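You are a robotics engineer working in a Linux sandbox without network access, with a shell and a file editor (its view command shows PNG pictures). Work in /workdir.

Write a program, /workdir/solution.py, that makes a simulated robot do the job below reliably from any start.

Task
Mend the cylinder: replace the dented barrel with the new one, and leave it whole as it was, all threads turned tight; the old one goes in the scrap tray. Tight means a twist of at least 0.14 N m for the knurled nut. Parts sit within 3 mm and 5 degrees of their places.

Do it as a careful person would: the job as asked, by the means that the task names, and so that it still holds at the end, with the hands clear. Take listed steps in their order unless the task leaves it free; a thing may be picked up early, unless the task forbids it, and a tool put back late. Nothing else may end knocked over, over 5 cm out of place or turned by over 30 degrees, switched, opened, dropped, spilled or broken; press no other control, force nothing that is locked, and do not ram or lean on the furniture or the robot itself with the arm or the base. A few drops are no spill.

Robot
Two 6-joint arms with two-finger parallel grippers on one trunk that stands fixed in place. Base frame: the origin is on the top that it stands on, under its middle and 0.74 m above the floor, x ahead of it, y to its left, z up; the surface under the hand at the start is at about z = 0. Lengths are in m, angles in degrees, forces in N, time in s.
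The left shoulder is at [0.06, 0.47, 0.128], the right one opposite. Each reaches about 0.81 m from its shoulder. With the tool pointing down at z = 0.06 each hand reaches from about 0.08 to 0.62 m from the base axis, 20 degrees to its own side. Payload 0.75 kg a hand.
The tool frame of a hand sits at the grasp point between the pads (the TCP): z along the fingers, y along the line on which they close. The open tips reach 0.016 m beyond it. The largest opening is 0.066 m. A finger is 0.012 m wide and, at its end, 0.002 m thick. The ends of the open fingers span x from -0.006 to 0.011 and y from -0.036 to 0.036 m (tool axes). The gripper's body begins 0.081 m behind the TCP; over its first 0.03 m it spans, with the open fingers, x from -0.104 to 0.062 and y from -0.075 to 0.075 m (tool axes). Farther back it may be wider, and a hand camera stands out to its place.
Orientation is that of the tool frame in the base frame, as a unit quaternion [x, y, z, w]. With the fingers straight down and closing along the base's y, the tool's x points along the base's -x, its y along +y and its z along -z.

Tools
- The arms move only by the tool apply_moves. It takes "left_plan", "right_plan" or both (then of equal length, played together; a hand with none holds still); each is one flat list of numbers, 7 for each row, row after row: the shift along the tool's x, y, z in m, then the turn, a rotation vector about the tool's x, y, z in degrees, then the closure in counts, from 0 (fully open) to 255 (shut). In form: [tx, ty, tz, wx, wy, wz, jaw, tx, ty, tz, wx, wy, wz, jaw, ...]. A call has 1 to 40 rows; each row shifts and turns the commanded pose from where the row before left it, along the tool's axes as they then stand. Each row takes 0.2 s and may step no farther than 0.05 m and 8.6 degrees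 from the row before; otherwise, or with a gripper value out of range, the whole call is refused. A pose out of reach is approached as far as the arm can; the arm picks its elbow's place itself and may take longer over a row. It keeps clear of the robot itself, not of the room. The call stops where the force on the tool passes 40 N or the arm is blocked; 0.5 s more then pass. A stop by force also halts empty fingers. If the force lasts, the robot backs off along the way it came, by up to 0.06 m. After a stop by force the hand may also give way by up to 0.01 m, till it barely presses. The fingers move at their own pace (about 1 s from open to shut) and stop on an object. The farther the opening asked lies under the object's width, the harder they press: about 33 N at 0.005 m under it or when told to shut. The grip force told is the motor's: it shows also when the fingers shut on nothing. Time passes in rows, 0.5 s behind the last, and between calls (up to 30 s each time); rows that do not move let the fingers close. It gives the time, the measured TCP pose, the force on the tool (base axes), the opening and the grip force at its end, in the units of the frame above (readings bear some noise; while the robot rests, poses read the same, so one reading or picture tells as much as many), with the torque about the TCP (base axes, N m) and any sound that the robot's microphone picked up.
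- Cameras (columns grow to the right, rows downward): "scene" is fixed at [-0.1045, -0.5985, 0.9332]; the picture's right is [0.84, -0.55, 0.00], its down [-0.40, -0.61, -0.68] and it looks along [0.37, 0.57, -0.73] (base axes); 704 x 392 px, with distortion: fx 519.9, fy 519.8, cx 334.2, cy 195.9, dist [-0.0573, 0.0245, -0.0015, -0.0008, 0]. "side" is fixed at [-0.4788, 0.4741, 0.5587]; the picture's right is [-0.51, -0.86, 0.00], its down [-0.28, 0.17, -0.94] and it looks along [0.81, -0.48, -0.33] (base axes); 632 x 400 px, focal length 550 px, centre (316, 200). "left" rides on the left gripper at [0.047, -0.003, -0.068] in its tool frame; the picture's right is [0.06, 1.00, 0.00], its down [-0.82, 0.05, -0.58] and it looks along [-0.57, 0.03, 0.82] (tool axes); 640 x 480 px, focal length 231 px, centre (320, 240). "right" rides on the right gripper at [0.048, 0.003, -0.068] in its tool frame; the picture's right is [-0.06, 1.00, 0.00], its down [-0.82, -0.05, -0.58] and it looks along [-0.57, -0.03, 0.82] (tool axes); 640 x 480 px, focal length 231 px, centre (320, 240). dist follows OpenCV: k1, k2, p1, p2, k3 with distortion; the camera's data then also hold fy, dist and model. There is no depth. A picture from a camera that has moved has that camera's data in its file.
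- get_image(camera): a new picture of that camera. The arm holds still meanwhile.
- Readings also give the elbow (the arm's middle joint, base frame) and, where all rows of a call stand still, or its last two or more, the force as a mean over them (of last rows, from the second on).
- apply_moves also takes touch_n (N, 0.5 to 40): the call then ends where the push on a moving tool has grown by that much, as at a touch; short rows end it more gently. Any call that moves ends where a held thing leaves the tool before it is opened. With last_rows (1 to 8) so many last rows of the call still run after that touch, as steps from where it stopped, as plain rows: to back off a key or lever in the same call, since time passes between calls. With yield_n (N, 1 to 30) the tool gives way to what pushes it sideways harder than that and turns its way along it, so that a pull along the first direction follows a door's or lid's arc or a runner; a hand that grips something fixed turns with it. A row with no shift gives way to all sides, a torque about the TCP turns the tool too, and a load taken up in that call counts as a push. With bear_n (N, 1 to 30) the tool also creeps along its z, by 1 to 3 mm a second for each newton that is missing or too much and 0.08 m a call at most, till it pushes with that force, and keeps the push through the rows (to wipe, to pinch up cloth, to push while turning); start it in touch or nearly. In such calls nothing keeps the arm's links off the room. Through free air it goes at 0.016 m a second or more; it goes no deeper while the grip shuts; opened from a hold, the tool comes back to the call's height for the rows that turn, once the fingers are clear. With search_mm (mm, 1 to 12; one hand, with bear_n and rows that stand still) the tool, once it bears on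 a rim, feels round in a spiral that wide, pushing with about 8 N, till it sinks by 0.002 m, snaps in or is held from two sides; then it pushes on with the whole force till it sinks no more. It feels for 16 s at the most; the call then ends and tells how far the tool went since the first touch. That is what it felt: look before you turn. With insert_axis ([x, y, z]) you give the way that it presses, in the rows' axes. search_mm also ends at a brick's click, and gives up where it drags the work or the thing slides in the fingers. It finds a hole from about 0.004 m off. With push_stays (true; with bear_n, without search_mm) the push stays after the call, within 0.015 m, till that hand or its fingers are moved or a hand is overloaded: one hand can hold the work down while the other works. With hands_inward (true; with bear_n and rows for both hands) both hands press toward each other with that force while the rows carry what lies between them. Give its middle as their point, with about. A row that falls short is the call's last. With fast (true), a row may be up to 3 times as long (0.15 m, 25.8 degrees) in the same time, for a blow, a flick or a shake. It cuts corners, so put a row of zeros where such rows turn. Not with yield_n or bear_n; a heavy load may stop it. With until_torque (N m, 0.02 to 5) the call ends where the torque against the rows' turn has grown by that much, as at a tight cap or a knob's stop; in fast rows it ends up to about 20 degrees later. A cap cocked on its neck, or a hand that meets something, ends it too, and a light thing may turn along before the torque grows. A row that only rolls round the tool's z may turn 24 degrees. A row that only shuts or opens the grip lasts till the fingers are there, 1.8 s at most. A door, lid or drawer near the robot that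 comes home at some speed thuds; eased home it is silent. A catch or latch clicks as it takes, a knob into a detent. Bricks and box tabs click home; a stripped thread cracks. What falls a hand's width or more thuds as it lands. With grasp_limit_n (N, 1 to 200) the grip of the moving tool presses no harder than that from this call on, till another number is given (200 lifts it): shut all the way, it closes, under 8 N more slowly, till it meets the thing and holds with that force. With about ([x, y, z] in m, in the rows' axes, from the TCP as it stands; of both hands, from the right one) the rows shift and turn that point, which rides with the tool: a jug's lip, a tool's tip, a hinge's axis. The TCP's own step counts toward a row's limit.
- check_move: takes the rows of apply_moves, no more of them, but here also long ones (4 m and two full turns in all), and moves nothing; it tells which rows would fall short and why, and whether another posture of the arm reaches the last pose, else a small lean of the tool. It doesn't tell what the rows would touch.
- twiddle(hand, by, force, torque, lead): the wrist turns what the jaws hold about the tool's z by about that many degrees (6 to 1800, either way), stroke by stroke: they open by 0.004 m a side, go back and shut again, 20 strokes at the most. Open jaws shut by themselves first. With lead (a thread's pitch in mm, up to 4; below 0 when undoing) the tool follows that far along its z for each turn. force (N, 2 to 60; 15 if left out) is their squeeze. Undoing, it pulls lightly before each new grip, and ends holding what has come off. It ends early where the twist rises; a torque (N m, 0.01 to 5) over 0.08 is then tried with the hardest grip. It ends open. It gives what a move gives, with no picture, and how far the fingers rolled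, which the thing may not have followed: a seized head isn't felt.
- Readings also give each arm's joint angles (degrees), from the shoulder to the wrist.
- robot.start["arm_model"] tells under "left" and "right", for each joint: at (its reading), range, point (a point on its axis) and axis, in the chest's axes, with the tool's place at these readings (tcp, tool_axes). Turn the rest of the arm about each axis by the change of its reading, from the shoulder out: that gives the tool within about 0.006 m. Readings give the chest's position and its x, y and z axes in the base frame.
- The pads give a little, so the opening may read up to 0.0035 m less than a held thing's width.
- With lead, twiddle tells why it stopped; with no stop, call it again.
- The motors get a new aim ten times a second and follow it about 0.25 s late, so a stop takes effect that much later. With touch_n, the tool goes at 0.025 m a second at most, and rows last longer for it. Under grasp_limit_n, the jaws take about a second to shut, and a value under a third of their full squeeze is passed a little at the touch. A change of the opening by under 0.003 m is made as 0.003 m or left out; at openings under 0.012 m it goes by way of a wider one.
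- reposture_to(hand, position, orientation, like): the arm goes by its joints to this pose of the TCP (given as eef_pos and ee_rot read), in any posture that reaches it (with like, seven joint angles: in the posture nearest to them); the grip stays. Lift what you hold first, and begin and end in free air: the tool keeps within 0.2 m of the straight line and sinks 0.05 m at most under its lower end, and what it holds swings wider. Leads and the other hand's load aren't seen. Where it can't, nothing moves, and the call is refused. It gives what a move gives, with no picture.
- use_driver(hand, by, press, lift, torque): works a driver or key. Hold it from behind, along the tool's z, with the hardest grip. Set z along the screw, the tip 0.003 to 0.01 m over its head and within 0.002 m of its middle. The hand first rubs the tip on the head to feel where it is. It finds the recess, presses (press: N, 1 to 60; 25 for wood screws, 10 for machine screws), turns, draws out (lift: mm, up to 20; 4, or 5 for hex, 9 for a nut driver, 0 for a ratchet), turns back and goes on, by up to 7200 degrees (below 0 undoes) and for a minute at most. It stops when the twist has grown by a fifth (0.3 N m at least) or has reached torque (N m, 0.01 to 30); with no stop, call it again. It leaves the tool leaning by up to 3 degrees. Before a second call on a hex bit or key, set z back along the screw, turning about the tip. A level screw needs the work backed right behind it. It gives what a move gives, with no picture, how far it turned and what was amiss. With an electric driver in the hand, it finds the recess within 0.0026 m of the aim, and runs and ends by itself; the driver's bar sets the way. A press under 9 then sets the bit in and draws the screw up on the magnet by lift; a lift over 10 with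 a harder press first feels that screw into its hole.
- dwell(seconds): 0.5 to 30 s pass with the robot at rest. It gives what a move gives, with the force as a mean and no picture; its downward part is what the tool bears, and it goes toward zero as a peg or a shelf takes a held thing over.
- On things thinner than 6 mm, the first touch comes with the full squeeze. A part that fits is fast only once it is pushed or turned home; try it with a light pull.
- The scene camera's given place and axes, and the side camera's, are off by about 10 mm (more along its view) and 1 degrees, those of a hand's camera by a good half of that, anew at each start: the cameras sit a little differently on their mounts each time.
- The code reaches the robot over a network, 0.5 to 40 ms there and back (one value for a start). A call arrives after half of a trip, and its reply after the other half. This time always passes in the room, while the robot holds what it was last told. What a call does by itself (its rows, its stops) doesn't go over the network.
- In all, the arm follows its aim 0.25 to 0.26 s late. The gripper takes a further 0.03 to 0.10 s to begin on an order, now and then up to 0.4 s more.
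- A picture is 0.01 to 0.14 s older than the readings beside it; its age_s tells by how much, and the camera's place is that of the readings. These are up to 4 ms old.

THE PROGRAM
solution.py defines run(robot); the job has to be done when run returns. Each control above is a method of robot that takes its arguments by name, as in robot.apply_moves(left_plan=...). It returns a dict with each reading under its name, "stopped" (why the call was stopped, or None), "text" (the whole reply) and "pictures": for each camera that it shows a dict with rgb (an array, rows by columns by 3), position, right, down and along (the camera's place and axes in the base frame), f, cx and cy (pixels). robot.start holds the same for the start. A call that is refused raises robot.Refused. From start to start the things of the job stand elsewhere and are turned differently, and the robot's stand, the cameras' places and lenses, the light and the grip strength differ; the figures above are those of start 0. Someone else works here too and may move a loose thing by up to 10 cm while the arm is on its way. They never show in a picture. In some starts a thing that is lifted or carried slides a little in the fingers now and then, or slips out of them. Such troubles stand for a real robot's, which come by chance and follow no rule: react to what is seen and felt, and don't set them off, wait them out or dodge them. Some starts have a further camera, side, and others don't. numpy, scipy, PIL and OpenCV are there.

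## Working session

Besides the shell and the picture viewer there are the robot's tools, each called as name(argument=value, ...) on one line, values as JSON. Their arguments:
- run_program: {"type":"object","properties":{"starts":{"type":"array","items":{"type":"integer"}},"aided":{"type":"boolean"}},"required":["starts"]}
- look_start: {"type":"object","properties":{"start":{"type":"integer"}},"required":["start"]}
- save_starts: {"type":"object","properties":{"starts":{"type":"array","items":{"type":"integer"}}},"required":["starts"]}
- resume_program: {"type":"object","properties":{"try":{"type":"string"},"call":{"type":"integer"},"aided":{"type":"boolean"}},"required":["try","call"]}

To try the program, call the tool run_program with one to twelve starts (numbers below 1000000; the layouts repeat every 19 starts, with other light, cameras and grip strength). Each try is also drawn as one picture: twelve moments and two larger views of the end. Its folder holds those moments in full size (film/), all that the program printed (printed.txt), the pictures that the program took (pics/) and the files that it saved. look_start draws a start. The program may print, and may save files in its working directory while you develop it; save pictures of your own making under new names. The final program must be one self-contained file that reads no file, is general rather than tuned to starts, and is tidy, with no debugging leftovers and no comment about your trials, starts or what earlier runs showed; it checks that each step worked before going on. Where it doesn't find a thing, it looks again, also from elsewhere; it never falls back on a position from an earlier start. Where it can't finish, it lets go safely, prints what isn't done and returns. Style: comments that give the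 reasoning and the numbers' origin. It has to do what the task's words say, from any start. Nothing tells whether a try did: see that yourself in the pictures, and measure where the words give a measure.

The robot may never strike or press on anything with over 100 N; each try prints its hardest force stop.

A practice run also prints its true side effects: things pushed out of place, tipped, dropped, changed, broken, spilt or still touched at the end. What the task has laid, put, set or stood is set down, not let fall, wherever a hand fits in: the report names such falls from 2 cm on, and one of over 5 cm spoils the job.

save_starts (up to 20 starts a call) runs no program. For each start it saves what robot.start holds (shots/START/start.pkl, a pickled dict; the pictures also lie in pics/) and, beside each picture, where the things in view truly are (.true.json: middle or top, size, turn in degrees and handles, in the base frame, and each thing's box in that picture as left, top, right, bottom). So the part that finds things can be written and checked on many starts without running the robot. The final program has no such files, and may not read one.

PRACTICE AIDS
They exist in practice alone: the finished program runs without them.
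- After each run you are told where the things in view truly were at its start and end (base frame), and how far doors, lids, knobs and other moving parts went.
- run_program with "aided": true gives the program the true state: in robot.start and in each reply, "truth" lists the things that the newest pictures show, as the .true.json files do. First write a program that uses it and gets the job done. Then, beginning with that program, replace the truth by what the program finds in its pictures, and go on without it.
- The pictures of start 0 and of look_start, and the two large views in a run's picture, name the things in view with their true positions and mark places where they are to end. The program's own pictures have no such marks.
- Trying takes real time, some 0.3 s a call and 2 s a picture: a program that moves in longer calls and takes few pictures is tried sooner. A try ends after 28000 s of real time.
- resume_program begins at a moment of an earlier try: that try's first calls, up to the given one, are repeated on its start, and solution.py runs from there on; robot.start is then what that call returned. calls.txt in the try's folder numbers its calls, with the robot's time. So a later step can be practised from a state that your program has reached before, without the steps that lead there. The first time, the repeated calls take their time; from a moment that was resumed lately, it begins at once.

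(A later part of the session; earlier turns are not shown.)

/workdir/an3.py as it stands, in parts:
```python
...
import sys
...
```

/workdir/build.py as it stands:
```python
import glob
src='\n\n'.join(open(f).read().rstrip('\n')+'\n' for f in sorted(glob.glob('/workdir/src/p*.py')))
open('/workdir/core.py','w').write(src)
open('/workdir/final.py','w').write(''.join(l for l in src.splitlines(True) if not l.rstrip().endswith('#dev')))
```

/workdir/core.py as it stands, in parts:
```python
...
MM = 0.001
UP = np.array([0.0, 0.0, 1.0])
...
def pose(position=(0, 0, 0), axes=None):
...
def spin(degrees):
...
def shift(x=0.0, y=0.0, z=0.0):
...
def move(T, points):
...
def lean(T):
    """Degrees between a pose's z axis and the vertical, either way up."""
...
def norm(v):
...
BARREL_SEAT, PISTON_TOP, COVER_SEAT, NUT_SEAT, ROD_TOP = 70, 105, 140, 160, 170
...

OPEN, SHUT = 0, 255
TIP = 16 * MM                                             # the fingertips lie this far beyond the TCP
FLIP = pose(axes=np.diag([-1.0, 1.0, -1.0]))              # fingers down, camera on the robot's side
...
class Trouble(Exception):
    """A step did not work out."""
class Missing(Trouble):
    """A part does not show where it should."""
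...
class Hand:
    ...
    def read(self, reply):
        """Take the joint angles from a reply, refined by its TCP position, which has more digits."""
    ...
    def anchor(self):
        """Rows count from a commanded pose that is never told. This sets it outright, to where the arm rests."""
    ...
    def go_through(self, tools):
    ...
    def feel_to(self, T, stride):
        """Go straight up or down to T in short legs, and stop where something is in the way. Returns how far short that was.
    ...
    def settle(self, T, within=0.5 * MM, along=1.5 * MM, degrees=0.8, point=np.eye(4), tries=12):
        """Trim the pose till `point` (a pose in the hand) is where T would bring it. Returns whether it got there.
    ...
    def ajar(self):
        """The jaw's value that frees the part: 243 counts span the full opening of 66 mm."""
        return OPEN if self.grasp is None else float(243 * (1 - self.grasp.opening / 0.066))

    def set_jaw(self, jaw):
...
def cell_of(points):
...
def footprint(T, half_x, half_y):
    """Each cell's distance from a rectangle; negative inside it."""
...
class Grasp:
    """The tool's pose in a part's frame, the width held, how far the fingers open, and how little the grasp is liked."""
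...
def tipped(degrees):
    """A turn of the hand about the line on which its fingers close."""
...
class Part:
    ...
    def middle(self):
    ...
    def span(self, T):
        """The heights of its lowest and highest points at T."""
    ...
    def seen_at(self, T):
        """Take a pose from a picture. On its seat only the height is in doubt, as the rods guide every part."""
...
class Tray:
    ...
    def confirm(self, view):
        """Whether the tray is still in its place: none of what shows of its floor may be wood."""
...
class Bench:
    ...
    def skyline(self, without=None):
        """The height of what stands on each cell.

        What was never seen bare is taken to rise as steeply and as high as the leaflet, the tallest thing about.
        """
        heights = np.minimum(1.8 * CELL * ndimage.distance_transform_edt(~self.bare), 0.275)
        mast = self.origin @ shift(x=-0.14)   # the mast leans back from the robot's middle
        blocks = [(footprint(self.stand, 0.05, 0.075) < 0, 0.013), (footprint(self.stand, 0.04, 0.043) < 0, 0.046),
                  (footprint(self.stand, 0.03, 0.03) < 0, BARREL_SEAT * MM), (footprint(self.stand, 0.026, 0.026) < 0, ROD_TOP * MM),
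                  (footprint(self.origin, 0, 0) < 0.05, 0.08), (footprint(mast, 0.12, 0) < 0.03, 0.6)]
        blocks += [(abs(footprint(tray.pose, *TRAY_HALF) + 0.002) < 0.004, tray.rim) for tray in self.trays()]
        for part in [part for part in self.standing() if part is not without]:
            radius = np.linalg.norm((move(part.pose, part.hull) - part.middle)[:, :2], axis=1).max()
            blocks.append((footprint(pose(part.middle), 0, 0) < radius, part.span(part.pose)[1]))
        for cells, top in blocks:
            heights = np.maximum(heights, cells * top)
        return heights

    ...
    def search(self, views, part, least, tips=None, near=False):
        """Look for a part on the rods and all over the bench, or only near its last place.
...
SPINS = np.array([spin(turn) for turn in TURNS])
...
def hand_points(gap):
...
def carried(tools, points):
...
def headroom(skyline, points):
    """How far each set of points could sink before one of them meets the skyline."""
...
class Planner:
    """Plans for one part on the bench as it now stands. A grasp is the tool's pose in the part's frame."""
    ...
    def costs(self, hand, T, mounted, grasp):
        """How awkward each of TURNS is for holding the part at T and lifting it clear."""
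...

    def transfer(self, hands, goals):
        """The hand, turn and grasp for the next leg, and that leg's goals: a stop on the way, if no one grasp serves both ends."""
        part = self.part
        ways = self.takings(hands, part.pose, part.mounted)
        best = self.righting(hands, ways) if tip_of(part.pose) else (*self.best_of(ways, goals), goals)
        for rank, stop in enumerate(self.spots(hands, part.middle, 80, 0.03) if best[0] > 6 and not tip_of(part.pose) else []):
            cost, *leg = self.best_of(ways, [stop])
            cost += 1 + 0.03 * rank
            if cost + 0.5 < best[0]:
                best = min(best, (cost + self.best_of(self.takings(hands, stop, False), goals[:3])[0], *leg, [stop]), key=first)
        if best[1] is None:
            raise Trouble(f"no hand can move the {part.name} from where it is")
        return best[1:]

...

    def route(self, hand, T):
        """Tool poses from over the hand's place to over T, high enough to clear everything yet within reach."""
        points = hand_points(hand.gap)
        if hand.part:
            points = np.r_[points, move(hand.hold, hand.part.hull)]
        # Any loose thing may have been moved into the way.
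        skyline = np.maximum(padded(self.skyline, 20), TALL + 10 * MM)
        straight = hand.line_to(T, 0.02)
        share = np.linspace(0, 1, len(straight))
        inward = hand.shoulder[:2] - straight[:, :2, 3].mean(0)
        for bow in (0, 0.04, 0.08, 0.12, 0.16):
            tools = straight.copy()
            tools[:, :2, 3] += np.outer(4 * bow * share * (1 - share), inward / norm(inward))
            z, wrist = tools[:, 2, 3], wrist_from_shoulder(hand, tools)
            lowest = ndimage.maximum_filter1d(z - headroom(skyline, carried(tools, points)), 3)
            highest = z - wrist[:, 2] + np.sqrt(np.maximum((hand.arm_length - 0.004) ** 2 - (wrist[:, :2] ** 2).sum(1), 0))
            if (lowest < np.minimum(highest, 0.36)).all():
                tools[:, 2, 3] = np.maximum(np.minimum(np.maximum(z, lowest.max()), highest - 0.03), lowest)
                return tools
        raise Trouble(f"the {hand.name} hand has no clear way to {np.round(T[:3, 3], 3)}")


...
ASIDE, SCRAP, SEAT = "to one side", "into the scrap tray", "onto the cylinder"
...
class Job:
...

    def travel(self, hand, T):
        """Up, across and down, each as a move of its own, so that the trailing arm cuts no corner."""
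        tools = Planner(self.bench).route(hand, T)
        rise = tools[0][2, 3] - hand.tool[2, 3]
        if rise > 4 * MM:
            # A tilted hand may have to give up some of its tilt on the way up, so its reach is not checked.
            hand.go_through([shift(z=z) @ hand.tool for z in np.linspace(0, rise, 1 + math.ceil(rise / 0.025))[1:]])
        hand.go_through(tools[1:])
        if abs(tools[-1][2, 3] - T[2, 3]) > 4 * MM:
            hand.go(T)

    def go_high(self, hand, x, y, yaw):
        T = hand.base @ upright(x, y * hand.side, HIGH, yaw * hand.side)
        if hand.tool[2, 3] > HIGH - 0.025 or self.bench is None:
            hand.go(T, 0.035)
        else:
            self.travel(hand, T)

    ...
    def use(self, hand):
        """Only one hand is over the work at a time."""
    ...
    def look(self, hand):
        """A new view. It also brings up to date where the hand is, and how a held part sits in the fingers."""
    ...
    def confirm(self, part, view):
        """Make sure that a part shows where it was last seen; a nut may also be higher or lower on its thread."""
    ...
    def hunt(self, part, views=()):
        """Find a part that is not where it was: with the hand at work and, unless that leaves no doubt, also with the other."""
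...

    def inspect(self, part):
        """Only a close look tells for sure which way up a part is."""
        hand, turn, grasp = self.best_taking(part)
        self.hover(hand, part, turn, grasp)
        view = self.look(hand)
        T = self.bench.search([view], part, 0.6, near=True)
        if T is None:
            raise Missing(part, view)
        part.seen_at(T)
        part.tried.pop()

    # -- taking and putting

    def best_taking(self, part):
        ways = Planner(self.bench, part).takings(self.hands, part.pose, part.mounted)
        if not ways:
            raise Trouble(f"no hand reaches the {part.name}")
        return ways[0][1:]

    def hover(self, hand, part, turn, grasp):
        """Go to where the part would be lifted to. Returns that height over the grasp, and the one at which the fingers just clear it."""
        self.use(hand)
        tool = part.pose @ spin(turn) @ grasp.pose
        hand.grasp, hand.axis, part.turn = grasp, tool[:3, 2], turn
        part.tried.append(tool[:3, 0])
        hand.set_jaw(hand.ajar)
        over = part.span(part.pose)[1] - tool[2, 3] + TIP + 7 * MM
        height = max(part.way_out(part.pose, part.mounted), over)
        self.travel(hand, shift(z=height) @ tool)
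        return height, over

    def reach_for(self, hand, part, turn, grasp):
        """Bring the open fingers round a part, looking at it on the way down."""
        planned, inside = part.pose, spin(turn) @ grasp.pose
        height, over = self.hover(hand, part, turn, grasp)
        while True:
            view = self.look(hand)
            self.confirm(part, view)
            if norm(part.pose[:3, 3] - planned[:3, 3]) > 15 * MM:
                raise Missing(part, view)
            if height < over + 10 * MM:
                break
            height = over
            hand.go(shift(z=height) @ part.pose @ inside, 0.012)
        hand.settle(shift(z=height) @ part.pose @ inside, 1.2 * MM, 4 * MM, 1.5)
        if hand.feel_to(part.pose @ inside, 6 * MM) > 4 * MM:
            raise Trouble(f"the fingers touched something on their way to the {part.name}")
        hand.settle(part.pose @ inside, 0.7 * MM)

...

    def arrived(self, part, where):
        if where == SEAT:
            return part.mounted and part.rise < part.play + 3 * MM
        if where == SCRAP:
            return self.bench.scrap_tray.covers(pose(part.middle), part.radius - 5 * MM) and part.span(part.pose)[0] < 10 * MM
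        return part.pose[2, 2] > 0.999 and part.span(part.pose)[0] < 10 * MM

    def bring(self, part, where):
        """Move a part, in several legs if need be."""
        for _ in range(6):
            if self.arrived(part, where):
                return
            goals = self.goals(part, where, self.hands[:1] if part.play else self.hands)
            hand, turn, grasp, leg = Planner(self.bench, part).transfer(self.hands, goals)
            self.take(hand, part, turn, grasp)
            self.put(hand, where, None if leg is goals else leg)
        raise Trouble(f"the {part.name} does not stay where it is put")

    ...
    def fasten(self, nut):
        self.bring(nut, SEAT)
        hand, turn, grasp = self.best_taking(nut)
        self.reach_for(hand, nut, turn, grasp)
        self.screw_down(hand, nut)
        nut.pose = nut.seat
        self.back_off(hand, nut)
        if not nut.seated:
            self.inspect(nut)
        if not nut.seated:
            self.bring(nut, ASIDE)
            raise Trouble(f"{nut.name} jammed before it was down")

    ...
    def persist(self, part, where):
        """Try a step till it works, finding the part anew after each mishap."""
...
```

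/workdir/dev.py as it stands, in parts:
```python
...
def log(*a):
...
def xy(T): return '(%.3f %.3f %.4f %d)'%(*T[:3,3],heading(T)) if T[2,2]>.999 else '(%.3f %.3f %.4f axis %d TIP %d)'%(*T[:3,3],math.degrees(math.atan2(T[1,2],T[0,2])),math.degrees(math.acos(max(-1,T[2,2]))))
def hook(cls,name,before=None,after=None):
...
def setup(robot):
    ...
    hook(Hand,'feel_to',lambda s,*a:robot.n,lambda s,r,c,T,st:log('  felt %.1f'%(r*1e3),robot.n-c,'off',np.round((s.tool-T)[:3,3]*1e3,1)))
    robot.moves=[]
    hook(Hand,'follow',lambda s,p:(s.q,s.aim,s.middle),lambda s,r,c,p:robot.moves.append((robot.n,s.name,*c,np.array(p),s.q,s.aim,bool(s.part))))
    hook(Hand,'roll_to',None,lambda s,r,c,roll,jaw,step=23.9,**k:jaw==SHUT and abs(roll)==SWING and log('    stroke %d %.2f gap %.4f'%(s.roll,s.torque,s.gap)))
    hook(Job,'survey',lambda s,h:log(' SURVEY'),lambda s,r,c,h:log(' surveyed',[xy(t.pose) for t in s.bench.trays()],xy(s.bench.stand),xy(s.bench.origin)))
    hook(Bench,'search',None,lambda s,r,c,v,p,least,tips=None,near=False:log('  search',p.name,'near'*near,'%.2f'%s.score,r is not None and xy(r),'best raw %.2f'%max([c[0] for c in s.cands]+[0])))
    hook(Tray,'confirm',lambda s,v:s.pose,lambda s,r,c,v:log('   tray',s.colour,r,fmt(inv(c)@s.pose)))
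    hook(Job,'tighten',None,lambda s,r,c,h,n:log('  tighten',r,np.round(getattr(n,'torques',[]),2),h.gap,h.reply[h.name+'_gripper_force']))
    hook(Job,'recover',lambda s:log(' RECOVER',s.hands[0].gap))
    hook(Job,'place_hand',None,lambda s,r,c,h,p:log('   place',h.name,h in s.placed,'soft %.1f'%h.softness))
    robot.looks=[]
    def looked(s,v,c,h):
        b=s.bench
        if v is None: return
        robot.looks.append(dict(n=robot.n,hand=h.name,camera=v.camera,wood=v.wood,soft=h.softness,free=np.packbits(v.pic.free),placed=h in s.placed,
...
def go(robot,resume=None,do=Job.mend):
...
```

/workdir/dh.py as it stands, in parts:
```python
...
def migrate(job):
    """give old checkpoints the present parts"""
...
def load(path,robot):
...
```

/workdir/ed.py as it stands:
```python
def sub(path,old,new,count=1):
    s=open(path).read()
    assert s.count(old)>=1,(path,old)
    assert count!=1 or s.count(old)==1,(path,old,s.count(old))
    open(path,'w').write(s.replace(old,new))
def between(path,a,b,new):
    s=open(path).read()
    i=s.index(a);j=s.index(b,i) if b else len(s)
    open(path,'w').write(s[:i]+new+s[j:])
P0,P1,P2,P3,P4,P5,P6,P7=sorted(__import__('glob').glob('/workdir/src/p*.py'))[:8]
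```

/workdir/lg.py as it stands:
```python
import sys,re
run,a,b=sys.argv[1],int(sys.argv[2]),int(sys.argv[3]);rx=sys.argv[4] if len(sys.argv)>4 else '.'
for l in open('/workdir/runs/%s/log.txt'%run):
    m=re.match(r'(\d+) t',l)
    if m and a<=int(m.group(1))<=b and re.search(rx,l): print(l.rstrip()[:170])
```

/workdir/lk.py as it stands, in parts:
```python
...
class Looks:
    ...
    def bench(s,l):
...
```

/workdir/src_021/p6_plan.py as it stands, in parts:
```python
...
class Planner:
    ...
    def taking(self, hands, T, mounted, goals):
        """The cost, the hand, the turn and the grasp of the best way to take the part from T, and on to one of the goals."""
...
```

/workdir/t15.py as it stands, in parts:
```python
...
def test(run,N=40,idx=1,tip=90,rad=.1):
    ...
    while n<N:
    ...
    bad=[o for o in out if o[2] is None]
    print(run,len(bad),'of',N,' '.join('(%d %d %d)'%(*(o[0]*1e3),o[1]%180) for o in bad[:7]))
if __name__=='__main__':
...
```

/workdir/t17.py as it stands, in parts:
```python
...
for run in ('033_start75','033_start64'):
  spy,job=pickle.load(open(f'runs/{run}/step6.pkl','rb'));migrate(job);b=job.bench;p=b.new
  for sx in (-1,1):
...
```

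```bash
cd /workdir && cat ov.py | head -30; python3 ov.py 034_start107:251:6; python3 lg.py 034_start107 600 780 "TAKE|confirm nut 4"; grep -h "tighten False" runs/034_*/log.txt | cut -c1-400; grep -h " confirm .* True" runs/034_*/log.txt | awk '{n=$4; s=($4=="nut")?$7:$7; print n, s}' | python3 -c "
import sys,collections,numpy as np
d=collections.defaultdict(list)
for l in sys.stdin:
    a,b=l.split();d[a].append(float(b))
for k,v in d.items(): print(k,len(v),np.percentile(v,[0,1,5,25,50]))"
```

```text
"""ov.py RUN:call:partidx ... -> overlay of a part's edges (green supported, red not) -> v/m.png"""
from lk import *
def overlay(K,n,idx,s=4,T=None):
    l=K.at(n);v=K.view(l);b=K.bench(l);p=b.parts[idx];T=p.pose if T is None else T
    sc,T=b.sight(v,p,T,6)
    others=[(STAND,b.stand)]+[(o.shape,o.pose) for o in b.standing() if o is not p]+v.hiding
    pts,ways=visible_edges(v.pic,v.camera,[(p.shape,T)],others);px,nm=in_picture(v.pic,v.camera,pts,ways)
    off,sure=v.pic.edges_near(px,nm,2);ok=np.minimum(1.5*(sure*np.exp(-.5*(off/.7)**2)).max(1),1)
    c=px.mean(0).astype(int);h=int(max(np.ptp(px,axis=0).max()/2+10,30));s=240/h
    M=np.array([[s,0,240-s*c[0]],[0,s,240-s*c[1]]]);im=cv2.warpAffine(v.pic.rgb[:,:,::-1],M,(480,480),flags=cv2.INTER_CUBIC)
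    for q,o in zip(px,ok): cv2.circle(im,tuple(np.rint(M@np.r_[q,1]).astype(int)),2,(0,int(255*o),int(255*(1-o))),-1)
    cv2.putText(im,'%s %d %.2f'%(K.run,l['n'],sc),(3,14),0,.5,(0,255,255));return im
if __name__=='__main__':
    Ks={};ims=[]
    for a in sys.argv[1:]:
        r,n,i=a.split(':');Ks.setdefault(r,None);Ks[r]=Ks[r] or Looks(r);ims.append(overlay(Ks[r],int(n),int(i)))
    while len(ims)%3: ims.append(ims[0]*0)
    cv2.imwrite('v/m.png',np.vstack([np.hstack(ims[k:k+3]) for k in range(0,len(ims),3)]))
607 t1086  TAKE nut 3 left turn 327 tilt 0  (0.154 0.282 -0.0004 -10)
681 t1230  TAKE nut 4 left turn 333 tilt 0  (0.200 0.265 -0.0006 -1)
686 t1236    confirm nut 4 True 0.70 [0.2 -0.1 -0.1|-0.0 -0.0 -0.0] False (0.200 0.265 -0.0008 -1)
688 t1238    confirm nut 4 True 0.65 [0.2 -0.0 0.2|0.0 -0.0 -0.0] False (0.201 0.265 -0.0006 -1)
711 t1262    confirm nut 4 True 0.87 [0.0 0.0 -1.4|0.0 0.0 0.0] True rise 5.5
715 t1266    confirm nut 4 True 0.85 [0.0 0.0 0.0|0.0 0.0 0.0] True rise 5.5
755 t1359    confirm nut 4 True 0.89 [0.0 0.0 0.0|0.0 0.0 0.0] True rise 0.0
588 t1062   tighten False [-0.02 -0.01  0.01  0.    0.05  0.04  0.04  0.07  0.05  0.1   0.1   0.06  0.14  0.17  0.15  0.11  0.08 -0.01  0.06  0.07  0.15  0.14  0.2   0.17  0.17  0.19  0.32] 0.0203 32.6
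nut 334 [0.64   0.6733 0.72   0.81   0.87  ]
end 72 [0.74   0.7471 0.8155 0.85   0.91  ]
dented 36 [0.67   0.677  0.735  0.7875 0.86  ]
new 45 [0.7    0.7044 0.722  0.8    0.84  ]
```

View /workdir/v/m.png

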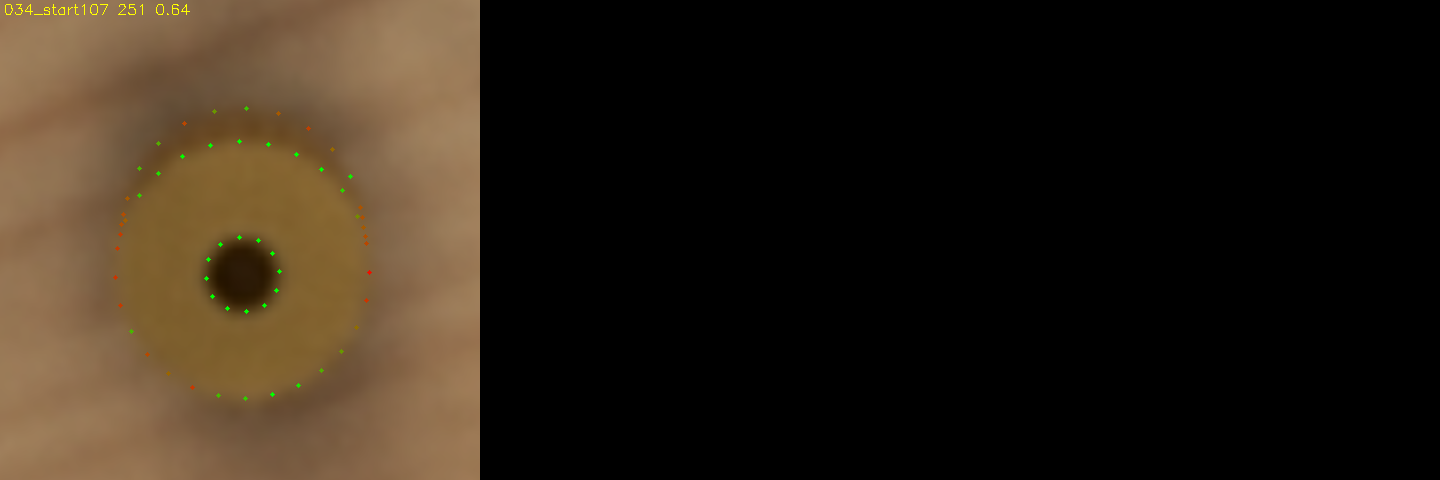

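```bash
cd /workdir && python3 - <<'EOF'
from ed import *
sub(P6,'''    def transfer(self, hands, goals):
        """The hand, turn and grasp for the next leg, and that leg's goals: a stop on the way, if no one grasp serves both ends."""
        part = self.part
        ways = self.takings(hands, part.pose, part.mounted)
''','''    def transfer(self, hands, ways, goals):
        """The hand, turn and grasp for the next leg, and that leg's goals: a stop on the way, if no one grasp serves both ends."""
        part = self.part
''')
sub(P6,'''    def route(self, hand, T):
''','''    def rolling(self, hands):
        """A fallen part that no hand can get round is rolled into the open under the shut fingertips, as one rolls a pencil.

        Returns the hand and its poses, which carry the tips from 35 degrees behind the crest to as far before it.
        """
        part, best = self.part, (math.inf, None, None)
        radius, angles = part.width / 2, np.radians(np.linspace(-35, 35, 12))
        for side in (1, -1) if lean(part.pose) > 82 and not part.square else ():
            way = side * radius * np.cross(part.pose[:3, 2], UP)
            tips = part.middle + np.outer(angles - angles[0] + np.sin(angles), way) + np.outer(np.cos(angles), radius * UP)
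            onward = math.inf
            for rolls in (1, 2, 3):
                there = pose(rolls * np.ptp(angles) * way) @ part.pose
                if headroom(self.skyline, carried(there[None], part.hull))[0] < -5 * MM:
                    break
                onward = min([onward] + [taking[0] + 10 * rolls for taking in self.takings(hands, there, False)])
            for hand in hands if onward < math.inf else ():
                for tilt in (0, 15, -15, 30, -30):
                    grasp = Grasp(shift(z=tips[0, 2]) @ FLIP @ tipped(tilt) @ shift(-3 * MM, 0, -TIP), 0.0, 0.0)
                    cost = onward + abs(tilt) / 15 + sum(self.costs(hand, shift(*tip[:2]), False, grasp) for tip in tips[[0, -1]])
                    tool = shift(z=-tips[0, 2]) @ SPINS[cost.argmin()] @ grasp.pose
                    best = min(best, (cost.min(), hand, np.array([pose(tip) @ tool for tip in tips])), key=first)
        if best[1] is None:
            raise Trouble(f"no hand reaches the {part.name}")
        return best[1:]

    def route(self, hand, T):
''')
between(P7,"    def inspect(self, part):","    def hover(",'''    def inspect(self, part):
        """Only a close look tells for sure which way up a part is."""
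        ways = self.takings(part)
        if ways:
            hand, turn, grasp = ways[0][1:]
            self.hover(hand, part, turn, grasp)
            view = self.look(hand)
            T = self.bench.search([view], part, 0.6, near=True)
            if T is None:
                raise Missing(part, view)
            part.seen_at(T)
            part.tried.pop()

    # -- taking and putting

    def takings(self, part):
        return Planner(self.bench, part).takings(self.hands, part.pose, part.mounted)

''')
sub(P7,'''            goals = self.goals(part, where, self.hands[:1] if part.play else self.hands)
            hand, turn, grasp, leg = Planner(self.bench, part).transfer(self.hands, goals)
''','''            ways = self.takings(part)
            if not ways:
                self.roll_out(part)
                self.hunt(part)
                continue
            goals = self.goals(part, where, self.hands[:1] if part.play else self.hands)
            hand, turn, grasp, leg = Planner(self.bench, part).transfer(self.hands, ways, goals)
''')
sub(P7,'''    def arrived(self, part, where):
''','''    def roll_out(self, part):
        """Feel for a lying part's back with the shut fingertips, and roll it away from what is in the hand's way."""
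        (hand, tools), planned = Planner(self.bench, part).rolling(self.hands), part.middle
        self.use(hand)
        hand.set_jaw(SHUT)
        self.travel(hand, shift(z=0.04) @ tools[0])
        self.confirm(part, self.look(hand))
        tools = pose(part.middle - planned) @ tools
        hand.go(shift(z=12 * MM) @ tools[0], 0.008)
        hand.settle(shift(z=12 * MM) @ tools[0], 1.2 * MM, 4 * MM, 1.5)
        if hand.feel_to(shift(z=-2 * MM) @ tools[0], 2.5 * MM) < 8 * MM:
            hand.go_through(shift(z=hand.tool[2, 3] - tools[0, 2, 3] - 2 * MM) @ tools)
        hand.go(shift(z=0.04) @ hand.tool, 0.008)
        hand.set_jaw(OPEN)

    def arrived(self, part, where):
''')
sub(P7,'''        hand, turn, grasp = self.best_taking(nut)
''','''        ways = self.takings(nut)
        if not ways:
            raise Trouble(f"no hand reaches {nut.name}")
        hand, turn, grasp = ways[0][1:]
''')
sub('dev.py',"    hook(Job,'recover'","    hook(Job,'roll_out',lambda s,p:log(' ROLL',p.name,xy(p.pose)))\n    hook(Job,'recover'")
EOF
python3 build.py; cat > t18.py <<'EOF'
from dh import *
def test(run,N=60,idx=1,tip=90,rad=.09):
    spy,job=pickle.load(open(f'runs/{run}/step6.pkl','rb'));migrate(job);b=job.bench;p=b.parts[idx];home=p.middle.copy()
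    rng=np.random.default_rng(1);sky=b.skyline(without=p);out=[];n=0;t=time.time()
    while n<N:
        a=rng.uniform(0,6.28);c=home[:2]+rad*math.sqrt(rng.uniform())*np.array([math.cos(a),math.sin(a)])
        T=shift(*c)@spin(rng.uniform(0,360))@tipped(tip)@pose(-p.centre);T=shift(z=-p.span(T)[0])@T
        pts=move(T,np.r_[p.hull,p.hull*[1,1,0]+p.centre])
        if (pts[:,2]<sky[cell_of(pts)]-.001).any(): continue
        n+=1;p.pose=T;p.mounted=False;P=Planner(b,p)
        if not P.takings(job.hands,T,False):
            try: P.rolling(job.hands);ok=1
            except Trouble: ok=0
            out.append((c-b.origin[:2,3],math.degrees(math.atan2(T[1,2],T[0,2])),ok))
    print(run,'%.0fs'%(time.time()-t),len(out),'of',N,'unreachable; rollable',sum(o[2] for o in out),' '.join('(%d %d %d)'%(*(o[0]*1e3),o[1]%180) for o in out if not o[2]),flush=True)
for r in sys.argv[1:]: test(r)
EOF
(python3 t18.py 033_start75 033_start60 034_start101 034_start102 > /tmp/a.txt & python3 t18.py 034_start108 034_start109 034_start110 034_start103 > /tmp/b.txt; wait); cat /tmp/a.txt /tmp/b.txt
```

```text
033_start75 6s 1 of 60 unreachable; rollable 0 (167 95 86)
033_start60 6s 2 of 60 unreachable; rollable 1 (163 67 108)
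034_start101 6s 8 of 60 unreachable; rollable 0 (-52 173 51) (-3 250 109) (-3 154 122) (-28 176 91) (19 99 101) (-35 137 81) (-44 177 106) (-53 183 102)
034_start102 6s 4 of 60 unreachable; rollable 2 (144 29 53) (47 97 102)
034_start108 6s 2 of 60 unreachable; rollable 0 (21 163 106) (12 170 102)
034_start109 6s 3 of 60 unreachable; rollable 0 (30 112 81) (21 152 106) (12 158 102)
034_start110 7s 0 of 60 unreachable; rollable 0 
034_start103 6s 0 of 60 unreachable; rollable 0 
```

```bash
cd /workdir && cat > t19.py <<'EOF'
from dh import *
def case(run,x,y,ax):
    spy,job=pickle.load(open(f'runs/{run}/step6.pkl','rb'));migrate(job);b=job.bench;part=b.new;hands=job.hands
    T=shift(*(b.origin[:2,3]+[x*MM,y*MM]))@spin(ax)@tipped(90)@pose(-part.centre);part.pose=shift(z=-part.span(T)[0])@T;part.mounted=False
    self=Planner(b,part);radius, angles = part.width / 2, np.radians(np.linspace(-35, 35, 12))
    for side in (1,-1):
        way = side * radius * np.cross(part.pose[:3, 2], UP)
        tips = part.middle + np.outer(angles - angles[0] + np.sin(angles), way) + np.outer(np.cos(angles), radius * UP)
        o=[]
        for rolls in (1,2,3):
            there = pose(rolls * np.ptp(angles) * way) @ part.pose
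            o.append((round(1e3*headroom(self.skyline, carried(there[None], part.hull))[0]),round(min([99]+[t[0] for t in self.takings(hands, there, False)]))))
        c={}
        for hand in hands:
            for tilt in (0,15,-15,30,-30,45,-45):
                grasp = Grasp(shift(z=tips[0, 2]) @ FLIP @ tipped(tilt) @ shift(-3 * MM, 0, -TIP), 0.0, 0.0)
                cs=[self.costs(hand, shift(*tip[:2]), False, grasp) for tip in tips[[0, -1]]]
                if min(cs[0].min(),cs[1].min())<99: c[hand.name[0],tilt]=[round(min(99,v.min())) for v in cs+[cs[0]+cs[1]]]
        print(run,x,y,np.round(way/radius,1),o,c)
case('033_start75',167,95,86);case('034_start101',19,99,101);case('034_start101',-3,154,122);case('034_start108',21,163,106);case('034_start102',144,29,53);case('034_start102',47,97,102)
EOF
python3 t19.py
```

```text
033_start75 167 95 [ 1.  -0.1  0. ] [(-156, 99), (-170, 99), (-170, 99)] {('l', -15): [13, 99, 99], ('r', 30): [8, 99, 99], ('r', 45): [2, 99, 99], ('r', -45): [2, 99, 99]}
033_start75 167 95 [-1.   0.1 -0. ] [(0, 7), (0, 5), (0, 5)] {('l', 15): [99, 1, 99], ('l', -15): [99, 1, 99], ('l', 30): [3, 2, 99], ('l', -30): [99, 2, 99], ('r', 30): [3, 8, 99], ('r', -30): [3, 6, 99], ('r', 45): [4, 3, 11], ('r', -45): [3, 2, 10]}
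034_start101 19 99 [ 1.   0.2 -0. ] [(0, 5), (0, 4), (0, 7)] {('l', 30): [99, 1, 99], ('l', -30): [99, 1, 99], ('l', 45): [1, 1, 5], ('l', -45): [1, 2, 99], ('r', 45): [99, 1, 99], ('r', -45): [99, 1, 99]}
034_start101 19 99 [-1.  -0.2  0. ] [(0, 99), (-10, 99), (-63, 99)] {('l', 45): [1, 99, 99], ('l', -45): [1, 99, 99]}
034_start101 -3 154 [ 0.8  0.5 -0. ] [(0, 5), (0, 3), (0, 2)] {('l', 30): [99, 0, 99], ('l', -30): [99, 1, 99], ('l', 45): [0, 0, 1], ('l', -45): [1, 1, 2]}
034_start101 -3 154 [-0.8 -0.5  0. ] [(0, 99), (0, 99), (-31, 99)] {('l', 45): [0, 99, 99], ('l', -45): [1, 99, 99]}
034_start108 21 163 [ 1.   0.3 -0. ] [(0, 4), (0, 2), (0, 1)] {('l', 30): [99, 0, 99], ('l', -30): [99, 1, 99], ('l', 45): [0, 0, 1], ('l', -45): [1, 1, 2]}
034_start108 21 163 [-1.  -0.3  0. ] [(0, 99), (0, 99), (-31, 99)] {('l', 30): [0, 99, 99], ('l', -30): [1, 99, 99], ('l', 45): [0, 99, 99], ('l', -45): [1, 99, 99]}
034_start102 144 29 [ 0.8 -0.6  0. ] [(-56, 99), (-170, 99), (-170, 99)] {('r', 30): [99, 7, 99], ('r', -30): [99, 4, 99], ('r', 45): [99, 12, 99], ('r', -45): [99, 8, 99], ('l', 15): [5, 99, 99], ('l', -15): [4, 99, 99], ('l', 30): [5, 99, 99], ('l', -30): [5, 99, 99], ('l', 45): [11, 99, 99]}
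034_start102 144 29 [-0.8  0.6 -0. ] [(0, 7), (0, 3), (0, 3)] {('r', -30): [99, 5, 99], ('r', 45): [7, 10, 99], ('r', -45): [14, 8, 99], ('l', 15): [99, 1, 99], ('l', 30): [99, 1, 99], ('l', -30): [12, 1, 99], ('l', 45): [11, 2, 99], ('l', -45): [99, 3, 99]}
034_start102 47 97 [ 1.   0.2 -0. ] [(0, 5), (0, 5), (-21, 11)] {('l', 30): [99, 0, 99], ('l', -30): [99, 0, 99], ('l', 45): [0, 0, 1], ('l', -45): [1, 1, 2]}
034_start102 47 97 [-1.  -0.2  0. ] [(0, 99), (-80, 99), (-15, 99)] {('l', 30): [0, 99, 99], ('l', -30): [1, 99, 99], ('l', 45): [0, 1, 1], ('l', -45): [1, 99, 99]}
```

```bash
cd /workdir && python3 - <<'EOF'
from ed import *
sub(P6,"for tilt in (0, 15, -15, 30, -30):\n                    grasp = Grasp(shift(z=tips","for tilt in range(-45, 46, 15):\n                    grasp = Grasp(shift(z=tips")
EOF
python3 build.py; (python3 t18.py 033_start75 033_start60 034_start101 034_start102 > /tmp/a.txt & python3 t18.py 034_start108 034_start109 > /tmp/b.txt; wait); cat /tmp/a.txt /tmp/b.txt
cat > solution.py <<'EOF'
import sys; sys.path.insert(0,'/workdir')
import dev
from dh import *
def do(job):
    r=job.hands[0].robot;r.n=340
    for h in job.hands: h.read(r._r.start);h.jaw=OPEN;h.anchor()
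    job.hands[0].grasp=None
    b=job.bench;b.new.pose=None
    job.persist(b.new,SEAT)
def run(robot): dev.go(robot,resume='/workdir/runs/033_start75/step6.pkl',do=do)
EOF
sed -n 338,342p runs/033_start75/calls.txt | cut -c1-150
```

```text
033_start75 6s 1 of 60 unreachable; rollable 1 
033_start60 6s 2 of 60 unreachable; rollable 2 
034_start101 6s 8 of 60 unreachable; rollable 3 (-52 173 51) (-28 176 91) (-35 137 81) (-44 177 106) (-53 183 102)
034_start102 6s 4 of 60 unreachable; rollable 3 (144 29 53)
034_start108 6s 2 of 60 unreachable; rollable 2 
034_start109 6s 3 of 60 unreachable; rollable 3 
338 642.5 s get_image
339 645.7 s apply_moves
340 645.7 s get_image
341 658.3 s apply_moves
342 660.0 s apply_moves
```

resume_program(try="033_start75", call=339, aided=true)

```text
start 75: the program ran to its end; ended at 850 s after 76 calls; force stops 4, the hardest at 64 N; side effects: none; picture: runs/035_start75/film.png
truly, at the start (base frame, m): new barrel middle [0.154, 0.081, 0.035], turned 99.0 degrees; end cover middle [0.235, 0.125, 0.149], turned -90.0 degrees; knurled nut middle [0.212, 0.148, 0.17], turned -90.0 degrees; knurled nut middle [0.258, 0.148, 0.17], turned -90.0 degrees; knurled nut middle [0.212, 0.102, 0.17], turned -90.0 degrees; knurled nut middle [0.258, 0.102, 0.17], turned -90.0 degrees; dented barrel middle [0.235, 0.125, 0.105], turned -90.0 degrees; scrap tray top [0.139, -0.108, 0.004], turned -92.0 degrees; leaflet middle [0.485, 0.219, 0.133], turned -78.0 degrees; blue parts tray middle [0.255, 0.445, 0.008], turned -90.0 degrees
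truly, at the end (base frame, m): new barrel middle [0.163, 0.133, 0.027], turned 177.0 degrees; end cover middle [0.26, 0.292, 0.014], turned -90.0 degrees; knurled nut middle [0.154, 0.297, 0.01], turned 90.0 degrees; knurled nut middle [0.283, 0.475, 0.014], turned 148.0 degrees; knurled nut middle [0.28, 0.412, 0.014], turned 138.0 degrees; knurled nut middle [0.122, 0.239, 0.01], turned 68.0 degrees; dented barrel middle [0.148, -0.115, 0.039], turned -119.0 degrees; scrap tray top [0.139, -0.108, 0.004], turned -92.0 degrees; scrap tray middle [0.139, -0.108, 0.018], turned -92.0 degrees; blue parts tray middle [0.255, 0.445, 0.008], turned -90.0 degrees; leaflet middle [0.485, 0.219, 0.133], turned -78.0 degrees
357 the new barrel is not where it was; looking again
359 stopped in row 1 (left hand): the force on the tool passed its limit at 62 N (the readings are from after the stop); the commanded pose is now the measured one; looking again
376 the new barrel is not where it was; looking again
378 stopped in row 1 (left hand): the force on the tool passed its limit at 49 N (the readings are from after the stop); the commanded pose is now the measured one; looking again
395 the new barrel is not where it was; looking again
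397 stopped in row 1 (left hand): the force on the tool passed its limit at 64 N (the readings are from after the stop); the commanded pose is now the measured one; looking again
414 the new barrel is not where it was; looking again
416 stopped in row 1 (left hand): the force on the tool passed its limit at 58 N (the readings are from after the stop); the commanded pose is now the measured one; looking again
FAIL 416 Trouble('gave up on the new barrel') ['    r=f(s,*a,**k)', '  File "/workdir/core.py", line 1891, in persist']
```

```bash
cd /workdir && python3 lg.py 035_start75 340 380 | grep -v locate; python3 an3.py 035_start75 352 361 | cut -c1-220; ls runs/035_start75/pics | head -12
```

```text
342 t647 STEP 6 new barrel onto the cylinder
342 t647  RECOVER 0.0634
343 t649  SURVEY
353 t670  surveyed ['(0.136 -0.117 0.0000 85)', '(0.283 0.428 0.0000 86)'] (0.246 0.110 0.0000 -3) (-0.001 -0.002 0.0000 -2)
353 t670   search new barrel  0.80 (0.178 0.085 0.0258 axis 84 TIP 90) best raw 0.80
353 t670  ROLL new barrel (0.178 0.085 0.0257 axis 84 TIP 90)
357 t691    confirm new barrel False 0.51
357 t691 SAY the new barrel is not where it was; looking again
357 t691  RECOVER 0.0
359 t694 SAY stopped in row 1 (left hand): the force on the tool passed its limit at 62 N (the readings are from after the stop); the commanded pose is now the measured o
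359 t694  RECOVER 0.0348
361 t696  SURVEY
372 t723  surveyed ['(0.138 -0.119 0.0000 84)', '(0.285 0.426 0.0000 86)'] (0.246 0.110 0.0000 -3) (-0.002 -0.002 0.0000 -2)
372 t723   search new barrel  0.75 (0.177 0.085 0.0243 axis 84 TIP 90) best raw 0.83
372 t723  ROLL new barrel (0.177 0.085 0.0239 axis 84 TIP 90)
376 t744    confirm new barrel False 0.50
376 t744 SAY the new barrel is not where it was; looking again
376 t744  RECOVER 0.0
378 t746 SAY stopped in row 1 (left hand): the force on the tool passed its limit at 49 N (the readings are from after the stop); the commanded pose is now the measured o
378 t746  RECOVER 0.0361
380 t748  SURVEY
352 l t670.5 13 {} sum [-123.5 -100.3   -5.5] [ -0.2  -0.1 -45. ] pos [303.2 147.1 317.8] q [ 53.3  14.7  52.9  -0.5 114.3  53.2] F [-3.7, 6.6, -6.9] 
353 get_image {'camera': 'left'}
354 l t684.1 2 {} sum [0. 0. 0.] [0. 0. 0.] pos [303.2 145.2 316.2] q [ 53.4  14.9  52.9  -0.5 114.1  53.6] F [2.3, -2.6, 4.7] 
355 l t689.3 23 {} sum [117.6  -0.4 111.4] [ 26.6  24.1 -89.2] pos [184.5 146.8 202.9] q [ 61.9 -18.9 119.4  15.5  53.2 147.7] F [3.0, -4.2, 1.7] 
356 l t691.2 7 {} sum [-56.2   1.8 101.8] [-1.2 -2.3 -0.1] pos [184.  143.5  94.8] q [ 62.1  -9.5 132.6  23.5  32.9 137.2] F [0.8, -0.3, 3.9] 
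357 get_image {'camera': 'left'}
358 l t692.8 2 {} sum [0. 0. 0.] [0. 0. 0.] pos [161.4 143.8  92.1] q [ 65.2 -10.1 133.5  23.6  33.9 137. ] F [-1.4, 3.6, 0.7] stopped in row 1 (left hand): 
359 reposture_to {'hand': 'left', 'position': [0.16212500337813684, 0.14148204326144675, 0.09951124072561778], 'like': [65.44412768769764, -11.027995634702409, 0.0, 133.17268181968404, 23.281794039268586, 33.769531035998
360 l t695.0 2 {} sum [0. 0. 0.] [0. 0. 0.] pos [149.7 144.   92.5] q [ 66.9 -10.5 133.8  23.5  34.6 137.6] F [-17.1, 7.9, 4.3] 
361 l t696.4 4 {} sum [ 14.8  11.9 -24.4] [-0.7  0.6  1.3] pos [149.2 144.2 115.6] q [ 67.3 -13.5 131.7  20.5  38.5 141.4] F [-0.4, -0.7, -4.1] 
389_left.json
389_left.png
391_left.json
391_left.png
393_left.json
393_left.png
396_left.json
396_left.png
398_left.json
398_left.png
402_left.json
402_left.png
```

```bash
cd /workdir && cat pics.py | head -20; ls runs/035_start75/pics | tr '\n' ' '; python3 - <<'EOF'
import cv2,glob
f=sorted(glob.glob('/workdir/runs/035_start75/pics/*left.png'))
print(f[-1])
cv2.imwrite('/workdir/v/m.png',cv2.imread(f[-1]))
EOF
```

```text
"""pics.py RUN call [call...] -> v/m.png montage of the pictures taken at (or next after) these calls"""
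import sys,glob,os
from mont import mont
def picmap(run):
    calls=[int(l.split()[0]) for l in open(f'runs/{run}/calls.txt') if 'get_image' in l]
    fs=[f for f in sorted(glob.glob(f'runs/{run}/pics/*.png'),key=lambda f:int(os.path.basename(f).split('_')[0])) if not os.path.basename(f).startswith('000')]
    return dict(zip(calls[len(calls)-len(fs):],fs))
if __name__=='__main__':
    m=picmap(sys.argv[1]);fs=[m[min(c for c in m if c>=int(a))] for a in sys.argv[2:]]
    print(fs);mont(fs,'v/m.png',2 if len(fs)<5 else 3,1.0 if len(fs)<5 else .75)
389_left.json 389_left.png 391_left.json 391_left.png 393_left.json 393_left.png 396_left.json 396_left.png 398_left.json 398_left.png 402_left.json 402_left.png 410_left.json 410_left.png 412_left.json 412_left.png 414_left.json 414_left.png 416_left.json 416_left.png 418_left.json 418_left.png 423_left.json 423_left.png 430_left.json 430_left.png 432_left.json 432_left.png 434_left.json 434_left.png 436_left.json 436_left.png 438_left.json 438_left.png 443_left.json 443_left.png 450_left.json 450_left.png 452_left.json 452_left.png 454_left.json 454_left.png 456_left.json 456_left.png 458_left.json 458_left.png 463_left.json 463_left.png /workdir/runs/035_start75/pics/463_left.png
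```

View /workdir/v/m.png

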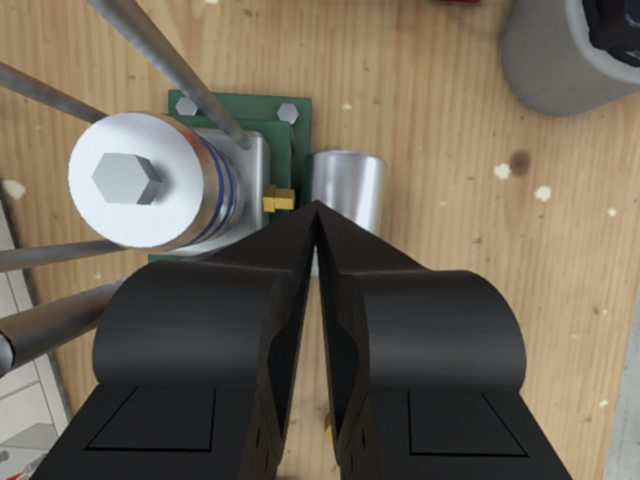

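```bash
cd /workdir && python3 - <<'EOF'
from ed import *
between(P7,"    def travel(self, hand, T):","    def go_high(",'''    def fly_over(self, hand, T):
        """Up and across, each as a move of its own, so that the trailing arm cuts no corner."""
        tools = Planner(self.bench).route(hand, T)
        rise = tools[0][2, 3] - hand.tool[2, 3]
        if rise > 4 * MM:
            # A tilted hand may have to give up some of its tilt on the way up, so its reach is not checked.
            hand.go_through([shift(z=z) @ hand.tool for z in np.linspace(0, rise, 1 + math.ceil(rise / 0.025))[1:]])
        # Only up here is there always room to set the fingers for the next grasp.
        if not hand.part and hand.jaw != hand.ajar:
            hand.set_jaw(hand.ajar)
        hand.go_through(tools[1:])
        return tools[-1][2, 3] - T[2, 3]

    def travel(self, hand, T):
        if abs(self.fly_over(hand, T)) > 4 * MM:
            hand.go(T)

''')
sub(P7,'''        part.tried.append(tool[:3, 0])
        hand.set_jaw(hand.ajar)
''','''        part.tried.append(tool[:3, 0])
''')
sub(P6,"        points = hand_points(hand.gap)\n","        points = hand_points(hand.gap if hand.part else WIDEST)\n")
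sub(P3,"OPEN, SHUT = 0, 255\n","OPEN, SHUT, WIDEST = 0, 255, 66 * MM\n")
sub(P3,'''243 counts span the full opening of 66 mm."""
        return OPEN if self.grasp is None else float(243 * (1 - self.grasp.opening / 0.066))''','''243 counts span the full opening."""
        return OPEN if self.grasp is None else float(243 * (1 - self.grasp.opening / WIDEST))''')
between(P7,"    def inspect(self, part):","    # -- taking and putting",'''    def inspect(self, part):
        """Only a close look tells for sure where a part is and which way up."""
        ways = self.takings(part)
        if ways:
            hand, turn, grasp = ways[0][1:]
            self.hover(hand, part, turn, grasp)
        else:
            hand, _, tools = Planner(self.bench, part).rolling(self.hands)
            self.use(hand)
            hand.grasp = None
            self.fly_over(hand, tools[0])
        view = self.look(hand)
        T = self.bench.search([view], part, 0.6, near=True)
        if T is None:
            raise Missing(part, view)
        part.seen_at(T)
        if ways:
            part.tried.pop()

''')
between(P7,"    def roll_out(self, part):","    def arrived(",'''    def roll_out(self, part):
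        """Feel for a lying part's back with the shut fingertips, and roll it away from what is in the hand's way."""
        hand, grasp, tools = Planner(self.bench, part).rolling(self.hands)
        self.use(hand)
        hand.grasp = grasp
        self.travel(hand, shift(z=0.06) @ tools[0])
        self.look(hand)
        hand.go(shift(z=12 * MM) @ tools[0], 0.008)
        hand.settle(shift(z=12 * MM) @ tools[0], 1.2 * MM, 4 * MM, 1.5)
        if hand.feel_to(shift(z=-2 * MM) @ tools[0], 2.5 * MM) < 8 * MM:
            hand.go_through(shift(z=hand.tool[2, 3] - tools[0, 2, 3] - 2 * MM) @ tools)
        hand.go(shift(z=0.04) @ hand.tool, 0.008)
        hand.grasp = None

''')
sub(P6,'''        Returns the hand and its poses, which carry the tips from 35 degrees behind the crest to as far before it.
        """
        part, best = self.part, (math.inf, None, None)
''','''        Returns the hand, its grasp and its poses, which carry the tips from 35 degrees behind the crest to as far before it.
        """
        part, best = self.part, (math.inf, None)
''')
sub(P6,"(cost.min(), hand, np.array([pose(tip) @ tool for tip in tips]))","(cost.min(), hand, grasp, np.array([pose(tip) @ tool for tip in tips]))")
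sub(P7,'''            if norm(part.pose[:3, 3] - planned[:3, 3]) > 15 * MM:
                raise Missing(part, view)
''','''            off = norm(part.pose[:3, 3] - planned[:3, 3])
            if off > 15 * MM or off > 3 * MM and Planner(self.bench, part).costs(hand, part.pose, part.mounted, grasp)[turn // 3] == math.inf:
                raise Missing(part, view)
''')
sub(P5,'''(footprint(self.stand, 0.026, 0.026) < 0, ROD_TOP * MM),
''','''(footprint(self.stand, 0.026, 0.026) < 0, ROD_TOP * MM),
                  (footprint(self.stand, 0.046, 0.006) < 0, 0.064),   # the port, on one side or the other
''')
EOF
python3 build.py; grep -n "STAND\b" src/p2*.py; sed -n 1,49p src/p2*.py | cut -c1-200
```

```text
31:STAND, COVER, NEW_BARREL = stand_shape(), cover_shape(), barrel_shape()
# ---------------------------------------------------------------- the cylinder's parts
# Sizes in mm, measured in close-up pictures. Each part has its origin in the middle of its seating face.

CORNERS = [(-23, -23), (23, 23), (-23, 23), (23, -23)]   # tie rods, in crosswise order
BARREL_SEAT, PISTON_TOP, COVER_SEAT, NUT_SEAT, ROD_TOP = 70, 105, 140, 160, 170
THREAD = 6                                              # a nut is free this far above its seat; the pitch is 1 mm
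TRAY_HALF = np.array([85, 75]) * MM


def stand_shape():
    s = Shape().outline(49.8, 74.8, 7, 22).outline(50, 75, 0.5, 22).box(50, 75, 0, 7.5)
    s.outline(39.7, 43, 45.4, 12).box(40, 43, 8, 45.6).outline(30, 30, 46, 10).box(30, 30, 46, BARREL_SEAT)
    for x, y in CORNERS:
        s.circle(math.copysign(34, x), math.copysign(61, y), 12.7, 6.5, 12)
        s.drum(x, y, 2.9, BARREL_SEAT, 156, 10).drum(x, y, 3.05, 156, 168.7, 4).circle(x, y, ROD_TOP + 0.2, 2, 8)
    return s.circle(0, 0, PISTON_TOP, 20.25, 30).drum(0, 0, 23.1, BARREL_SEAT, 101, 4)


def cover_shape():
    s = Shape().outline(29.9, 29.9, 0, 14).outline(29.9, 29.9, 20, 14).box(30, 30, 0, 20)
    for x, y in CORNERS:
        s.circle(x, y, 20, 3.9, 12).circle(x, y, 0, 3.9, 12)
    return s.circle(0, 0, 22, 7.9, 20).circle(0, 0, 22, 4.4, 14).circle(0, 0, -5, 23.3, 30)


def barrel_shape():
    return (Shape().circle(0, 0, 70, 26.1, 48).circle(0, 0, 70, 23.7, 48).circle(0, 0, 0, 26.1, 30).circle(0, 0, 0, 23.7, 30)
            .drum(0, 0, 26.2, 0, 70, 10, hollow=True))


STAND, COVER, NEW_BARREL = stand_shape(), cover_shape(), barrel_shape()
OLD_BARREL = barrel_shape().circle(0, 0, 10.8, 26.6, 30).circle(0, 0, 28.4, 26.6, 30)   # with its red band
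NUT = (Shape().circle(0, 0, 20, 10.83, 28).circle(0, 0, 20, 3.15, 12).circle(0, 0, 8, 10.83, 24)
       .circle(0, 0, 0, 6.45, 16).circle(0, 0, 0, 3.15, 12).drum(0, 0, 10.83, 8, 20, 3).drum(0, 0, 6.45, 0, 8, 2))
NUT_HEAD, BARREL_AXIS = Shape().circle(0, 0, 16, 7, 16).points, Shape().line((0, 0, 0), (0, 0, 70), 12).points


def finger_shape(gap):
    """The fingers' three straight outline edges in the tool frame."""
    s = Shape()
    for side in (-1, 1):
        for a, b, count in (((8.36, 2.21, 15), (14.35, 15.35, -15), 24), ((8, 0.13, 16.2), (-0.3, 0, 15.8), 8),
                            ((-1.65, 0, 15), (-24.66, 6.39, -48), 36)):
            s.line(*[(x, side * (y + gap / 2 / MM), z) for x, y, z in (a, b)], count)
    return s


FINGER_OUTLINE = np.array([(8.4, 0, 16), (8.4, 2.2, 16), (15, 16, -17), (27.5, 25, -45), (27.5, 48, -45), (0, 48, -62),
                           (-27, 7, -56), (-1.6, 0, 16)]) * MM
```

resume_program(try="033_start75", call=339, aided=true)

```text
start 75: the program ran to its end; ended at 990 s after 208 calls; force stops 0; side effects: none; picture: runs/036_start75/film.png
truly, at the start (base frame, m): new barrel middle [0.154, 0.081, 0.035], turned 99.0 degrees; end cover middle [0.235, 0.125, 0.149], turned -90.0 degrees; knurled nut middle [0.212, 0.148, 0.17], turned -90.0 degrees; knurled nut middle [0.258, 0.148, 0.17], turned -90.0 degrees; knurled nut middle [0.212, 0.102, 0.17], turned -90.0 degrees; knurled nut middle [0.258, 0.102, 0.17], turned -90.0 degrees; dented barrel middle [0.235, 0.125, 0.105], turned -90.0 degrees; scrap tray top [0.139, -0.108, 0.004], turned -92.0 degrees; leaflet middle [0.485, 0.219, 0.133], turned -78.0 degrees; blue parts tray middle [0.255, 0.445, 0.008], turned -90.0 degrees
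truly, at the end (base frame, m): new barrel middle [0.235, 0.125, 0.105], turned 139.0 degrees; end cover middle [0.26, 0.292, 0.014], turned -90.0 degrees; knurled nut middle [0.154, 0.297, 0.01], turned 90.0 degrees; knurled nut middle [0.283, 0.475, 0.014], turned 148.0 degrees; knurled nut middle [0.122, 0.239, 0.01], turned 68.0 degrees; dented barrel middle [0.148, -0.115, 0.039], turned -119.0 degrees; scrap tray top [0.139, -0.108, 0.004], turned -92.0 degrees; leaflet middle [0.485, 0.219, 0.133], turned -78.0 degrees; scrap tray middle [0.139, -0.108, 0.018], turned -92.0 degrees; blue parts tray middle [0.255, 0.445, 0.008], turned -90.0 degrees
446 stopped in row 9 (left hand): the held thing left the tool; the commanded pose is now the measured one; looking again
```

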